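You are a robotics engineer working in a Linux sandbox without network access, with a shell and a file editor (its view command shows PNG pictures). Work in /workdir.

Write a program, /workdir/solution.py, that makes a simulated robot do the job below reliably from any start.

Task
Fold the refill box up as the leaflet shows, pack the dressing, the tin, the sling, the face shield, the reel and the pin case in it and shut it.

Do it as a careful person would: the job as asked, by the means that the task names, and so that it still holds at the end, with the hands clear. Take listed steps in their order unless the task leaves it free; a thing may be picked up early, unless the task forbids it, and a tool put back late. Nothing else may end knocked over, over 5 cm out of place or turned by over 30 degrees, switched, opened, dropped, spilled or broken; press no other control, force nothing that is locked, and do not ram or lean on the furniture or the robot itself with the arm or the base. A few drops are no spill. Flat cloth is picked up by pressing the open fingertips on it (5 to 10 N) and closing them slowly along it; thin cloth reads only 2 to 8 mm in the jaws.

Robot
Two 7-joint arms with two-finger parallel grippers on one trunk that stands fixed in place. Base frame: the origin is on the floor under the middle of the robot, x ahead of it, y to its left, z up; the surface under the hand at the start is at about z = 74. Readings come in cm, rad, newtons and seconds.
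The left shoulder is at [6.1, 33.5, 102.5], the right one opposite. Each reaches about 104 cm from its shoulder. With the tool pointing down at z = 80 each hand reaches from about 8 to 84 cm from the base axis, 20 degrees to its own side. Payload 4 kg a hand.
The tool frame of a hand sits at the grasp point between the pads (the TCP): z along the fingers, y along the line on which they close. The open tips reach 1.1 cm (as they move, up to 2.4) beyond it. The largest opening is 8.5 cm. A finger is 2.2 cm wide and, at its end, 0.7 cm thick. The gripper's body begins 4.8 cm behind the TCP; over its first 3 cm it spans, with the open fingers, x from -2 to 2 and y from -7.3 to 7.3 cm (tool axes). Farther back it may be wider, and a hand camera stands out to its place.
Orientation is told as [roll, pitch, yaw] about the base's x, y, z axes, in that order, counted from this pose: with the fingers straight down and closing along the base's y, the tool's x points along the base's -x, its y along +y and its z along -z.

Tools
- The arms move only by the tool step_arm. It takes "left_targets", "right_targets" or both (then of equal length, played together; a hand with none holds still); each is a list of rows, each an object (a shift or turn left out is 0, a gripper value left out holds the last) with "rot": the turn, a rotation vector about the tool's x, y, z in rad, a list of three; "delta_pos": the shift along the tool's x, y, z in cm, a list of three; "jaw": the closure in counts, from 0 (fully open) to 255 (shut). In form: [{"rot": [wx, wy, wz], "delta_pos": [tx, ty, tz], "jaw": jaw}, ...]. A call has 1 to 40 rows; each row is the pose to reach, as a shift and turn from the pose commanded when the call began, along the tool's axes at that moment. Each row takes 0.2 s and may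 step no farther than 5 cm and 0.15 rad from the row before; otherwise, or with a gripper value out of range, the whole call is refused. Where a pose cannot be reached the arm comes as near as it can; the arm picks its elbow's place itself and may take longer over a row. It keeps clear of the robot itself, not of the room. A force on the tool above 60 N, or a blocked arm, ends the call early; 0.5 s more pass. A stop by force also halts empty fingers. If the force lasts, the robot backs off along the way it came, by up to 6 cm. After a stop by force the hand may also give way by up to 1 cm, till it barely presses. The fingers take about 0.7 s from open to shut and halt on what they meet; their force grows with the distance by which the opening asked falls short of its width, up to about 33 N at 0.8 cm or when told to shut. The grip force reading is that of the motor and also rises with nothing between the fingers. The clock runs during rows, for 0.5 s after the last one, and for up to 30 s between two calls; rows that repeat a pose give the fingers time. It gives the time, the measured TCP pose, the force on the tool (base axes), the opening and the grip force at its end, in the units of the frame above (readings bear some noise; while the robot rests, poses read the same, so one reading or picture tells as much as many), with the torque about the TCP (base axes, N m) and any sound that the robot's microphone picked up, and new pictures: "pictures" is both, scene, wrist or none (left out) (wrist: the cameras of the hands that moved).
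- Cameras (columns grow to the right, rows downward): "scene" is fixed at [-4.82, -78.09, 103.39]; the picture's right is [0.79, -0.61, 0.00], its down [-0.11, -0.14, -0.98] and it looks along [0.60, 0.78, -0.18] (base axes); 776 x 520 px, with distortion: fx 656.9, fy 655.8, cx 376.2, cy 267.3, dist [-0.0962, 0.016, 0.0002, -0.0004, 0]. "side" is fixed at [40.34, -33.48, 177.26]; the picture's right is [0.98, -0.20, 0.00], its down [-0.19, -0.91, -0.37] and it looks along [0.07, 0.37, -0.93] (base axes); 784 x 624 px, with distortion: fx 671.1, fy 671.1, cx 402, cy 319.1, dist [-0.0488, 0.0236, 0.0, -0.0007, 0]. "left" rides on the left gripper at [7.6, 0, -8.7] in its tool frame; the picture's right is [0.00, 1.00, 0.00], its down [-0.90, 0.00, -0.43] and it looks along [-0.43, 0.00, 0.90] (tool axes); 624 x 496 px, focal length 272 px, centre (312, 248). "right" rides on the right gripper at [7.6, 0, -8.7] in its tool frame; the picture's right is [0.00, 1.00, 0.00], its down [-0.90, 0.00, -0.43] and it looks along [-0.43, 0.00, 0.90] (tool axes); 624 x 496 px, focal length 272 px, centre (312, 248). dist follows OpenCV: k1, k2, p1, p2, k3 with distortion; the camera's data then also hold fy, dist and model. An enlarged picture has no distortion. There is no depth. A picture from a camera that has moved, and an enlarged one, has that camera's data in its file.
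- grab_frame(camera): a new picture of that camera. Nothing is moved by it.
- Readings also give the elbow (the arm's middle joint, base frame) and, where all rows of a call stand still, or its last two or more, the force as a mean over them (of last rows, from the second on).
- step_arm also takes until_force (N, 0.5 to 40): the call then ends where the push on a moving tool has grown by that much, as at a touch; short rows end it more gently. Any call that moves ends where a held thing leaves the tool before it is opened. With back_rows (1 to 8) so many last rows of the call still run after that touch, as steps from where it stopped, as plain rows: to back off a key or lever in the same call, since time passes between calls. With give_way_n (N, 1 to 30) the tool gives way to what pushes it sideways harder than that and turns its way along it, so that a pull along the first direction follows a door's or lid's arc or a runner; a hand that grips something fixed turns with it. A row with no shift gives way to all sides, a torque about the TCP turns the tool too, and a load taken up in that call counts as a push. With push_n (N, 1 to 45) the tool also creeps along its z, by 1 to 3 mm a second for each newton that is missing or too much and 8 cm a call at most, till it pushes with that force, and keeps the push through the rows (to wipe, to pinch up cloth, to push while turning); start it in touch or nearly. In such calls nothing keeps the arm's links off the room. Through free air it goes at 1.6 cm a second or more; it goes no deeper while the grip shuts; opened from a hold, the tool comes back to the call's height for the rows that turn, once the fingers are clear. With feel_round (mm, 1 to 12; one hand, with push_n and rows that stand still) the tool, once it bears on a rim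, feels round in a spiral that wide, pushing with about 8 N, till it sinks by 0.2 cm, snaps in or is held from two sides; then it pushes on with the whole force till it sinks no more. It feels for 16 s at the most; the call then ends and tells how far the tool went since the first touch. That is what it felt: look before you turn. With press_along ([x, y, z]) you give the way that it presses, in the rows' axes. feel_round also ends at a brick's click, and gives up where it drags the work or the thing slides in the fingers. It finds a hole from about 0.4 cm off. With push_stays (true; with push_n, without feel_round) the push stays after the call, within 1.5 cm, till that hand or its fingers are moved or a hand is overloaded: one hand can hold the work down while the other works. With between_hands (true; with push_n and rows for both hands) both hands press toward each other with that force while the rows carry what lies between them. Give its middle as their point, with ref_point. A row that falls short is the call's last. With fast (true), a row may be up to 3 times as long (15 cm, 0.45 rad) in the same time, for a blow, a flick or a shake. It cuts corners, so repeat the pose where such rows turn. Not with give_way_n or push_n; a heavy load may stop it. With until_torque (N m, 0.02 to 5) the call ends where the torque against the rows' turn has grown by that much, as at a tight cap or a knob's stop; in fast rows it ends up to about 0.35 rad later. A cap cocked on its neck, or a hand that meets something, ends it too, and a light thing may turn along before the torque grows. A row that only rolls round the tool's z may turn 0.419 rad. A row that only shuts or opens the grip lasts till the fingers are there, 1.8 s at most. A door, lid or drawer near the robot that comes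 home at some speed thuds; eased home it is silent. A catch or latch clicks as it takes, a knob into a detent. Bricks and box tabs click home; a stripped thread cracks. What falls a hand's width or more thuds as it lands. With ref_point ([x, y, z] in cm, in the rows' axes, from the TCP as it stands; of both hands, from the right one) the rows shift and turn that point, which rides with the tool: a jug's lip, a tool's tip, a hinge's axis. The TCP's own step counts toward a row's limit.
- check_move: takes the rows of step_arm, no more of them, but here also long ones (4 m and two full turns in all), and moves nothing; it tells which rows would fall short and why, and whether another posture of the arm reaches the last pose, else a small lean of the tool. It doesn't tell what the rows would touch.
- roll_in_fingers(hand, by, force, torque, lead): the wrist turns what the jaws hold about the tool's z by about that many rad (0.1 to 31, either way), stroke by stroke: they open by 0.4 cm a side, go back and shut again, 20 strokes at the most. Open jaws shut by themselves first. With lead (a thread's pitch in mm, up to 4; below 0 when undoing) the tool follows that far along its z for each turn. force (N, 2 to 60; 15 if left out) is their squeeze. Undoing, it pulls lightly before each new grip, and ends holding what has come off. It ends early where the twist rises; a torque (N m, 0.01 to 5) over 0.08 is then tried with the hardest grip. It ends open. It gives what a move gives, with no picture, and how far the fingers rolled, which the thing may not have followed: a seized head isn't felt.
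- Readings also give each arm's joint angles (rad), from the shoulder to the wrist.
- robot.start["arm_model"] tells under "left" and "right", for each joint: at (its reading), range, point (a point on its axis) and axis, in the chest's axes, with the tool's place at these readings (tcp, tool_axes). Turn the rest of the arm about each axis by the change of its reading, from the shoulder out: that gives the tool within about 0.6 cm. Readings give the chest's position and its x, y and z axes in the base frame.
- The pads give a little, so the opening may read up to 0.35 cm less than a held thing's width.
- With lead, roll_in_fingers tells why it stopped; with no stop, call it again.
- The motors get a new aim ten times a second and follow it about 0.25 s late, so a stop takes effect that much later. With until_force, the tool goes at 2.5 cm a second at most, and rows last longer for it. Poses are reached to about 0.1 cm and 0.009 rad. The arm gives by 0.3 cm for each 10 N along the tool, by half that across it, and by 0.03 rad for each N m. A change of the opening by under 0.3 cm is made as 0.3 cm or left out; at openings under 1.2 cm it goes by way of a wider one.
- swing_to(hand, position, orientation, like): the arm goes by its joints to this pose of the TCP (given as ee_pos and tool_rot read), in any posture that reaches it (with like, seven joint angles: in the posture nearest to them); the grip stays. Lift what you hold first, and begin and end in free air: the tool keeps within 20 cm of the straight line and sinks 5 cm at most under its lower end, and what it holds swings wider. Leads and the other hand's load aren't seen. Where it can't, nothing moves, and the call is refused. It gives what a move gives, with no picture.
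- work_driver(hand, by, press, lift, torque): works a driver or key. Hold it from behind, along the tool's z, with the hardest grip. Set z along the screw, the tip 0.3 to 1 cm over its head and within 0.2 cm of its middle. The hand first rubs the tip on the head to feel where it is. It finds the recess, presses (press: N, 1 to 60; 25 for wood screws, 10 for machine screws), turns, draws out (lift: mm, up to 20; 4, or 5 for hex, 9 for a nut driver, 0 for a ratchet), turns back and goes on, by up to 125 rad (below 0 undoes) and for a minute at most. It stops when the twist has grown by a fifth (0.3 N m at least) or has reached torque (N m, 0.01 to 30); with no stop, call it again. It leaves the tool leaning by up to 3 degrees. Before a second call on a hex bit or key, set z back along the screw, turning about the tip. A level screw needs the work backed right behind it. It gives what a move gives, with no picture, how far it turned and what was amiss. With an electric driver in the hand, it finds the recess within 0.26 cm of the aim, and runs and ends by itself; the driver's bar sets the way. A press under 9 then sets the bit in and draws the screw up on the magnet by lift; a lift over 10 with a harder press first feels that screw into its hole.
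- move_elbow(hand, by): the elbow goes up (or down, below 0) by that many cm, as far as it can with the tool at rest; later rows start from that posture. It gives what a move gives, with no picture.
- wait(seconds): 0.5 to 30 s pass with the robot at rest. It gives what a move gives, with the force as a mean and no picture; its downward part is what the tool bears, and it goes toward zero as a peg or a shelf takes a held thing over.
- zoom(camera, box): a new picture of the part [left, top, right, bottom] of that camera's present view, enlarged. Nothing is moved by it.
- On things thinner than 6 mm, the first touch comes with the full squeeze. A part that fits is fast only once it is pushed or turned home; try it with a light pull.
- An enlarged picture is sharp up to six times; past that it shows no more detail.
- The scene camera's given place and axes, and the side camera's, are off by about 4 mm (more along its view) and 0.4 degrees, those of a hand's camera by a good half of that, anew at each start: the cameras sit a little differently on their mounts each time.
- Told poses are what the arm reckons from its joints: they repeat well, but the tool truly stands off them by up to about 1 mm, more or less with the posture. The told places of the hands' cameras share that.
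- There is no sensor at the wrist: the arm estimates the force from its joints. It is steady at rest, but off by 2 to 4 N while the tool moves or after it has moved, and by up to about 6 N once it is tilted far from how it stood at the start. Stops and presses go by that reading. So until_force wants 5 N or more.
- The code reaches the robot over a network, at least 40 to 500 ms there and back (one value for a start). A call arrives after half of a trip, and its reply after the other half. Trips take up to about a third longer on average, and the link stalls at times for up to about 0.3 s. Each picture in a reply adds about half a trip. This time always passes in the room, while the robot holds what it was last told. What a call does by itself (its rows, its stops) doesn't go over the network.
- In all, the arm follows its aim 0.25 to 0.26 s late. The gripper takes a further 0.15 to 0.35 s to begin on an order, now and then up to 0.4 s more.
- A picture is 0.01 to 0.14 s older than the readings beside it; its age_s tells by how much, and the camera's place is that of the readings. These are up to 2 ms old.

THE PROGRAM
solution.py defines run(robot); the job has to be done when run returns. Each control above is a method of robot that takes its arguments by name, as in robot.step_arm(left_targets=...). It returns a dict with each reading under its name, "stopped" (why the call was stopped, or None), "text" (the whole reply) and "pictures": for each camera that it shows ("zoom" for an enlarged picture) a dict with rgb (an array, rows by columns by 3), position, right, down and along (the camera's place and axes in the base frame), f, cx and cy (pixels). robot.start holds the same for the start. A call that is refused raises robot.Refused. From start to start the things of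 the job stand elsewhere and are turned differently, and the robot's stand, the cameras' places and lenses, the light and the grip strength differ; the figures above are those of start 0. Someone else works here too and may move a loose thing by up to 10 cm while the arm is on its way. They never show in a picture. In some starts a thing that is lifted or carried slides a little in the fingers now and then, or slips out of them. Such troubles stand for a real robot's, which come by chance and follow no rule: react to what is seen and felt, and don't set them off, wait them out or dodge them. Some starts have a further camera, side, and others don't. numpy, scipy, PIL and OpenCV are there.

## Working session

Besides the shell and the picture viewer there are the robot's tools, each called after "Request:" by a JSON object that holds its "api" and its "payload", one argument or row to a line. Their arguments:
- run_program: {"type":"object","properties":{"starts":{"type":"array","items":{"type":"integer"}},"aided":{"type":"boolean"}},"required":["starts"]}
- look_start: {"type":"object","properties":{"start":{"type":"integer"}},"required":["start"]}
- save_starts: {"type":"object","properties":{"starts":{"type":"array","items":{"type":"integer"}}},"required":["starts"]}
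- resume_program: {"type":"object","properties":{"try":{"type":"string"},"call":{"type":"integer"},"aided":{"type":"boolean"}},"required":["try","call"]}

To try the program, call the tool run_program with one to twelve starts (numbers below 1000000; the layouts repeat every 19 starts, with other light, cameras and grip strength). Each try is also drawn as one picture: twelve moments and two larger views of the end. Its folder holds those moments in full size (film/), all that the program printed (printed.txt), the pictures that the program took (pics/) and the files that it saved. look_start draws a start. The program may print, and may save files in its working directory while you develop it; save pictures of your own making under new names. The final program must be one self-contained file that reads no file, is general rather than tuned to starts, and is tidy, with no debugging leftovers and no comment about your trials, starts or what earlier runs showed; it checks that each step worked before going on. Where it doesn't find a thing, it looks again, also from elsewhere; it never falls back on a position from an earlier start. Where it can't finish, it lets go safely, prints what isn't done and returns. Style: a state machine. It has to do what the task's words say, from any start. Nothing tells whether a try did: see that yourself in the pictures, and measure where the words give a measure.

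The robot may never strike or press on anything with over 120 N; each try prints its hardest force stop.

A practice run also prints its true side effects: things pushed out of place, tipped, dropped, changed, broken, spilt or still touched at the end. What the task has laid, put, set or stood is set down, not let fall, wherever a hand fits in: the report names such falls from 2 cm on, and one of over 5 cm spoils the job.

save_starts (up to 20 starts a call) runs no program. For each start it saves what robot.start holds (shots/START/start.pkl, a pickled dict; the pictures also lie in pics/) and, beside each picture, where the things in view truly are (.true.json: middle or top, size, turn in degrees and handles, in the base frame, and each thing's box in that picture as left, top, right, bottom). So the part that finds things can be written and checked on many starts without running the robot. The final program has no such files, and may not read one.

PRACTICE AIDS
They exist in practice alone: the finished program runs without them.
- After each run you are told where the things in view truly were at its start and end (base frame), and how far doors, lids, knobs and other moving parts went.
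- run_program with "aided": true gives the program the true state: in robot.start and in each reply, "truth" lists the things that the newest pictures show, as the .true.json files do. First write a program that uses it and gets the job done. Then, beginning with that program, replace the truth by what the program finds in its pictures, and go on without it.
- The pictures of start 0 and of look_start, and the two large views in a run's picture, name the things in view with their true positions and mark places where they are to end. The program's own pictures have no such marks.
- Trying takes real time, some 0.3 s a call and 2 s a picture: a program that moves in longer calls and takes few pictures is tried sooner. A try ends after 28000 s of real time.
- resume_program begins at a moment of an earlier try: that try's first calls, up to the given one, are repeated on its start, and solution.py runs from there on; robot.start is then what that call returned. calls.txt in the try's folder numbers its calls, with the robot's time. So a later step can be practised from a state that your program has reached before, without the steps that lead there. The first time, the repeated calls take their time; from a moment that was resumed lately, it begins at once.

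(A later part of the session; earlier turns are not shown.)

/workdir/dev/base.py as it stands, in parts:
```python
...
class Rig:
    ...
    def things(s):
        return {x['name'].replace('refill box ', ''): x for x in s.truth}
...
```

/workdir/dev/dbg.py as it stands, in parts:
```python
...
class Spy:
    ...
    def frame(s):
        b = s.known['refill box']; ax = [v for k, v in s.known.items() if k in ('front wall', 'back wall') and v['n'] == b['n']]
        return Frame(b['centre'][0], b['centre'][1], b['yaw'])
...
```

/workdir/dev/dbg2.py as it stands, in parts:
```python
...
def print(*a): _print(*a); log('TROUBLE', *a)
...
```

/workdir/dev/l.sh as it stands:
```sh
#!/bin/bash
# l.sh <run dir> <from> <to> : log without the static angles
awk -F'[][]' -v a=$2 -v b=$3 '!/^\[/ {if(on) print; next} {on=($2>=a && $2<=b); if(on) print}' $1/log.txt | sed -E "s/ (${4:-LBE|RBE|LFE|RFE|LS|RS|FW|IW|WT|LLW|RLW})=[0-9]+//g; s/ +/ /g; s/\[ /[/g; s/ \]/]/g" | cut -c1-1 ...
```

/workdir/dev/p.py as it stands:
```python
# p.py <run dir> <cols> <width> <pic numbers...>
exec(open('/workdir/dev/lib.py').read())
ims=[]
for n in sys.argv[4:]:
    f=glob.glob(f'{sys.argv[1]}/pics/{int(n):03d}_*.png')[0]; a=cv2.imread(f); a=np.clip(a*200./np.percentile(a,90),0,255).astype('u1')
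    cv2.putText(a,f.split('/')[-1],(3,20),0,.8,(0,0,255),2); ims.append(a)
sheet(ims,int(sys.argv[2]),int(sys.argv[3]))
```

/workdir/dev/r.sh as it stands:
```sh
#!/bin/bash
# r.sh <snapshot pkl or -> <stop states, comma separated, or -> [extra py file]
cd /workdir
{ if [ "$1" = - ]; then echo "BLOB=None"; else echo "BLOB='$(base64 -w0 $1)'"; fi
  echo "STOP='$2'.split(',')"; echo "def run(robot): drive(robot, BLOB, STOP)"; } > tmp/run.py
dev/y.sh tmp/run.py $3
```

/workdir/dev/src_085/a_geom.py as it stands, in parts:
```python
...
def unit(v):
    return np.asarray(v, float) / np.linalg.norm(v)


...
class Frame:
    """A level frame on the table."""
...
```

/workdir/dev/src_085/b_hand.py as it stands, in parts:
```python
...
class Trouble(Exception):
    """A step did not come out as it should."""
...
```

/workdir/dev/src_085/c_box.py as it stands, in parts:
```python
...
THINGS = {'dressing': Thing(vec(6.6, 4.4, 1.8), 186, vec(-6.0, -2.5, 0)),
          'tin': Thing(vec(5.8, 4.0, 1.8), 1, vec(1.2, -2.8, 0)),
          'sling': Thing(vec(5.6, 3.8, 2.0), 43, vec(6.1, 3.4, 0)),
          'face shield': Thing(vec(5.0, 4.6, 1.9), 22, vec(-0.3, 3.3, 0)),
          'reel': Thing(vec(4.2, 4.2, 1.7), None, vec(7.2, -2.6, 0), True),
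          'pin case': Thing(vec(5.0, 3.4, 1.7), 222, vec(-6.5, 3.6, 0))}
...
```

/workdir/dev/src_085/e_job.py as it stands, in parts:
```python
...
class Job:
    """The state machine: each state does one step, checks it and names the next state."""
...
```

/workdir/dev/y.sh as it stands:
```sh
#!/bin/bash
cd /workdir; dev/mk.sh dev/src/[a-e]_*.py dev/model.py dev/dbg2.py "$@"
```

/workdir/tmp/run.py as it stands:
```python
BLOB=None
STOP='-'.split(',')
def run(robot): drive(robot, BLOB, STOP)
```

View /workdir/tmp/b.png

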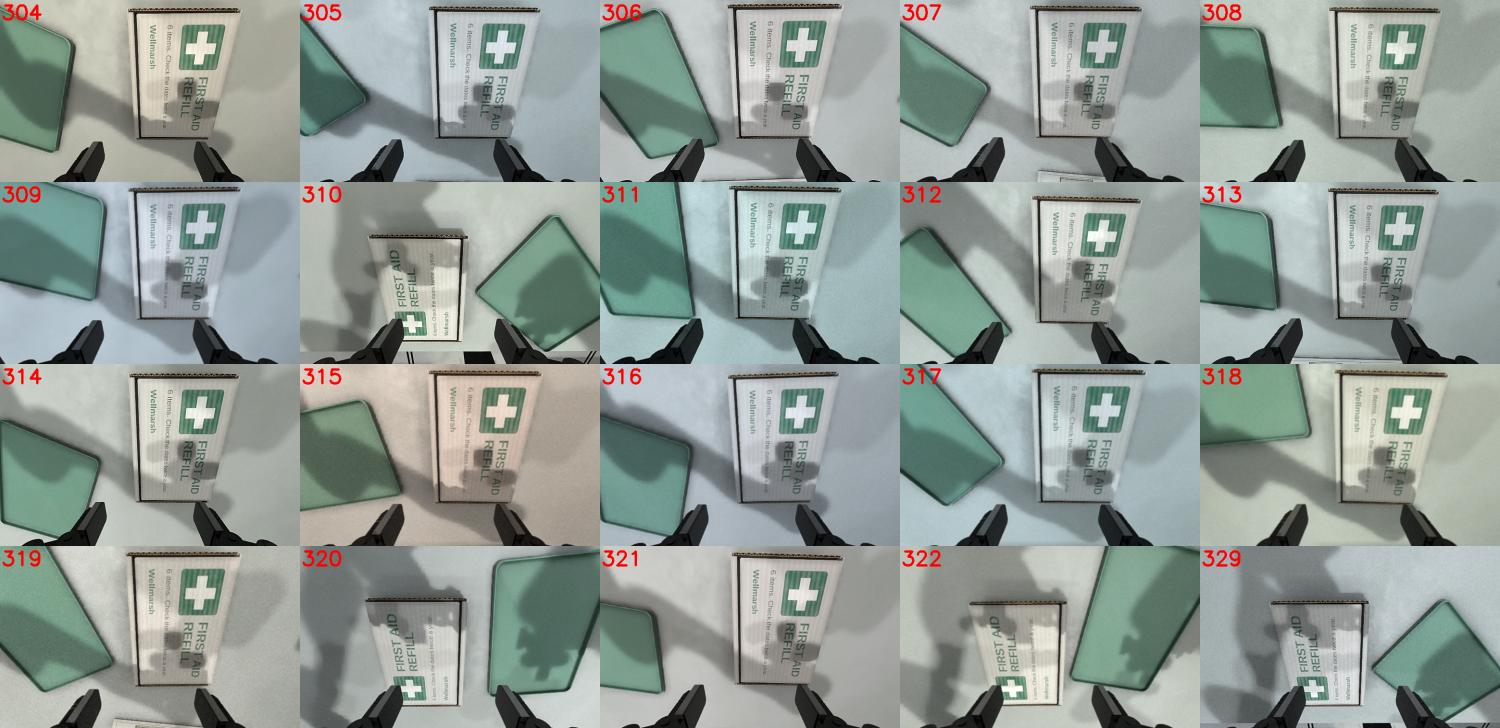

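```bash
cd /workdir && python3 dev/p.py runs/086_start316 4 360 266 268 283 285
```

```text
(no output)
```

View /workdir/tmp/a.png

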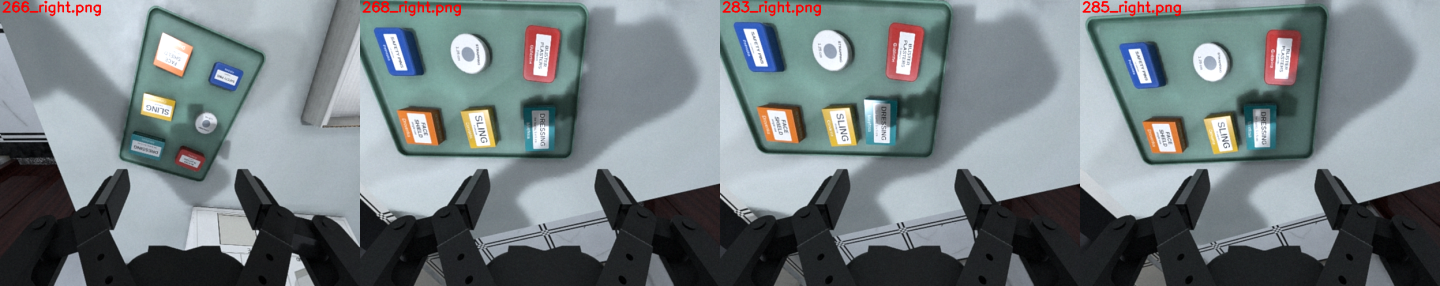

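```bash
cd /workdir && grep STATE runs/083_start218/log.txt | awk '{print $1,$3}' | tr '\n' ' '; cat > tmp/inj1.py <<'EOF'
_grasp=Job.grasp; _room=Job.roomiest; INJ=[1]
def grasp(self,name):
    if INJ and name=='dressing':
        f=self.things[name]; return Frame(f.x,f.y,f.yaw+90),THINGS[name].size[0]
    return _grasp(self,name)
def roomiest(self,name,frame,reach):
    if INJ and name=='dressing':
        INJ.clear(); s=self.things['sling']; d=s.origin-frame.origin
        return Frame(*(s.origin-unit(d)*4.45)[:2],frame.yaw)
    return _room(self,name,frame,reach)
Job.grasp=grasp; Job.roomiest=roomiest
EOF
n=$(grep "STATE pick" runs/083_start218/log.txt | head -1 | tr -d '[]' | awk '{print $1}'); echo; echo $n; dev/r.sh runs/083_start218/s$n.pkl check_contents tmp/inj1.py
```

```text
[0] survey [7] place [31] crease_ears [87] crease_inner_wall [101] draw_nearer [101] raise_front_wall [109] raise_near_side [120] stand_walls [151] roll_inner_wall [157] press_tabs [172] bring_box [184] crease_wings [215] crease_flap [225] raise_back_wall [242] pick [251] put [262] pick [269] put [278] pick [285] put [294] pick [301] put [310] pick [317] put [326] pick [333] put [344] pick [344] check_contents [352] tip_lid [360] tuck_flap [374] check_lid [379] end 
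242
```

Request:
{"api": "resume_program", "payload": {
  "try": "083_start218",
  "call": 242,
  "aided": true
}}

```text
start 218: the program ran to its end; ended at 700 s after 126 calls; force stops 0; side effects: none; picture: runs/087_start218/film.png
truly, at the start (base frame, cm): refill box middle [38.7, 14.6, 74.1], turned -48.0 degrees; dressing middle [52.9, -14.1, 75.3], turned -6.0 degrees; refill box inside top [38.9, 14.7, 74.3], turned -48.0 degrees; tin middle [43.6, -12.8, 75.3], turned -13.0 degrees; sling middle [51.7, -22.6, 75.4], turned -3.0 degrees; face shield middle [50.4, -31.2, 75.3], turned -11.0 degrees; reel middle [42.4, -21.3, 75.2], turned -10.0 degrees; pin case middle [41.1, -29.8, 75.2], turned -7.0 degrees; refill tray middle [47.0, -22.0, 74.6], turned -8.0 degrees; refill box right side middle [47.5, 4.8, 74.1], turned to 0.0 degrees (shut 90.0, open 0.0); refill box right back ear middle [55.0, 11.5, 74.1], turned to 0.0 degrees (shut 90.0, open 0.0); refill box back wall middle [46.3, 21.3, 74.1], turned to -0.0 degrees (shut 90.0, open 0.0); refill box right front ear middle [39.8, -2.0, 74.1], turned to -0.0 degrees (shut 90.0, open 0.0); refill box front wall middle [31.2, 7.8, 74.1], turned to -0.0 degrees (shut 90.0, open 0.0); refill box wall top middle [29.1, 6.0, 74.1], turned to -0.0 degrees (shut 90.0, open 0.0); refill box inner wall middle [27.1, 4.1, 74.1], turned to -0.0 degrees (shut 90.0, open 0.0)
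truly, at the end (base frame, cm): refill box middle [48.0, 11.9, 74.1], turned -1.0 degrees; dressing middle [42.1, 9.5, 75.2], turned 0.0 degrees; refill box inside top [48.1, 12.1, 74.3], turned -1.0 degrees; tin middle [49.2, 9.0, 75.2], turned 1.0 degrees; sling middle [54.1, 15.3, 75.3], turned 0.0 degrees; face shield middle [47.7, 15.0, 75.2], turned -1.0 degrees; reel middle [55.2, 9.4, 75.1], turned -11.0 degrees; pin case middle [41.5, 15.5, 75.1], turned 0.0 degrees; refill box left back ear middle [40.2, 19.5, 76.6], turned to 85.9 degrees (shut 90.0, open 0.0); refill box left side middle [37.4, 12.1, 76.6], turned to 89.0 degrees (shut 90.0, open 0.0); refill box left lid wing middle [38.2, 28.5, 83.1], turned to 94.1 degrees (shut 90.0, open 0.0); refill box lid flap middle [48.3, 35.0, 87.8], turned to 50.3 degrees (shut 90.0, open 0.0); refill box wall top middle [48.0, 4.6, 79.1], turned to 87.3 degrees (shut 90.0, open 0.0); refill box back wall middle [48.2, 21.6, 75.6], turned to 36.0 degrees (shut 90.0, open 0.0); refill box left front ear middle [40.2, 4.7, 76.7], turned to 89.6 degrees (shut 90.0, open 0.0); refill box lid middle [48.2, 29.2, 81.4], turned to 1.4 degrees (shut 90.0, open 0.0)
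truly, parts that move: refill box right side turns from 90 (shut) to 0 (open) degrees: 0 at the start, 0 to 92 on the way, 89 at the end; refill box right back ear turns from 90 (shut) to 0 (open) degrees: 0 at the start, 0 to 172 on the way, 88.6 at the end; refill box back wall turns from 90 (shut) to 0 (open) degrees: -0 at the start, -0.1 to 36.6 on the way, 36 at the end; refill box right front ear turns from 90 (shut) to 0 (open) degrees: -0 at the start, -0 to 172 on the way, 89.6 at the end; refill box front wall turns from 90 (shut) to 0 (open) degrees: -0 at the start, -0 to 90.7 on the way, 89.4 at the end; refill box wall top turns from 90 (shut) to 0 (open) degrees: -0 at the start, -0 to 90 on the way, 87.3 at the end; refill box inner wall turns from 90 (shut) to 0 (open) degrees: -0 at the start, -0 to 154.7 on the way, 91.8 at the end; refill box right lid wing turns from 90 (shut) to 0 (open) degrees: 0 at the start, 0 to 172 on the way, 94.2 at the end
```

```bash
cd /workdir; ls runs | tail -3; grep -E "STATE|TROUBLE|THINGS|weak" runs/087_start218/log.txt | sed -E 's/ (LBE|RBE|LFE|RFE|LS|RS|FW|IW|WT|LLW|RLW|BW|LF|L)=[0-9]+//g; s/ +/ /g' | cut -c1-150 | head -24; grep -E "STATE (stand_walls|roll_inner_wall|press_tabs|bring_box)" runs/083_start218/log.txt | cut -c1-120; cmp dev/clean_085.py <(cat dev/src/[a-e]_*.py) && echo sources same as tested
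```

```text
086_start322
086_start329
087_start218
[242] STATE pick t=484 box=48.0,12.4,0
[244] THINGS dres=[ 0.1 -0. -0.2] tin=[ 0. -0.1 0.6] slin=[ 0.1 -0.1 -0. ] face=[ 0.2 -0.1 -0.2] reel=[-0. -0. 0.] pin =[ 0.1 -0.1 0. ]
[246] THINGS dres=[ 0. -0.2 0.2] tin=[ 0.1 -0.1 -0.9]
[251] STATE move_aside t=503 box=48.0,12.4,0
[256] STATE pick t=510 box=48.0,12.4,0
[258] THINGS dres=[ 0. -0.2 -0.4] tin=[ 0. -0.1 -0. ] reel=[-0.1 -0.1 0. ]
[263] STATE move_aside t=521 box=48.0,12.4,0
[268] STATE pick t=528 box=48.0,12.4,0
[270] THINGS dres=[-0.1 -0.1 -0.4] slin=[-0.1 -0.2 0.2] face=[-0.1 -0.1 -0.2]
[275] STATE put t=541 box=48.0,12.4,0
[284] THINGS dres=[-0.1 -0.1 -0.7]
[284] STATE pick t=555 box=48.0,12.3,0
[286] THINGS tin=[-0.1 -0.1 0. ] slin=[-0.1 -0.1 0.2] reel=[-0.2 -0. 0. ] pin =[-0. -0.1 -0.2]
[291] STATE put t=568 box=48.0,12.3,0
[300] THINGS tin=[-0.1 -0.1 0.2]
[300] STATE pick t=581 box=48.0,12.1,0
[302] THINGS slin=[-0.2 -0.1 1.1] face=[-0.1 -0.1 -0.2]
[307] STATE put t=595 box=48.0,12.1,0
[318] THINGS tin=[-0. -0.1 0.7] slin=[-0. -0.1 -0.1]
[318] STATE pick t=612 box=48.0,12.1,0
[320] THINGS face=[-0.1 -0. -0.2]
[325] STATE put t=626 box=48.0,12.1,0
[334] THINGS tin=[-0.1 -0.1 -1.3] slin=[-0.1 -0.1 0.1] face=[-0. -0.2 -0.3]
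[334] STATE pick t=640 box=48.0,12.1,0
[120] STATE stand_walls t=233 FW=34 LBE=89 LFE=88 LS=45 RBE=89 box=47.5,16.7,-1
[151] STATE roll_inner_wall t=299 FW=90 IW=82 LFE=91 LS=78 RBE=88 RFE=90 RS=92 WT=6 box=47.2,17.0,1
[157] STATE press_tabs t=311 FW=91 IW=124 LFE=90 LS=87 RBE=88 RFE=90 RS=92 WT=55 box=47.2,17.0,1
[172] STATE bring_box t=337 FW=89 IW=91 LFE=90 LS=89 RBE=88 RFE=90 RS=89 WT=88 box=46.7,17.2,5
sources same as tested
```

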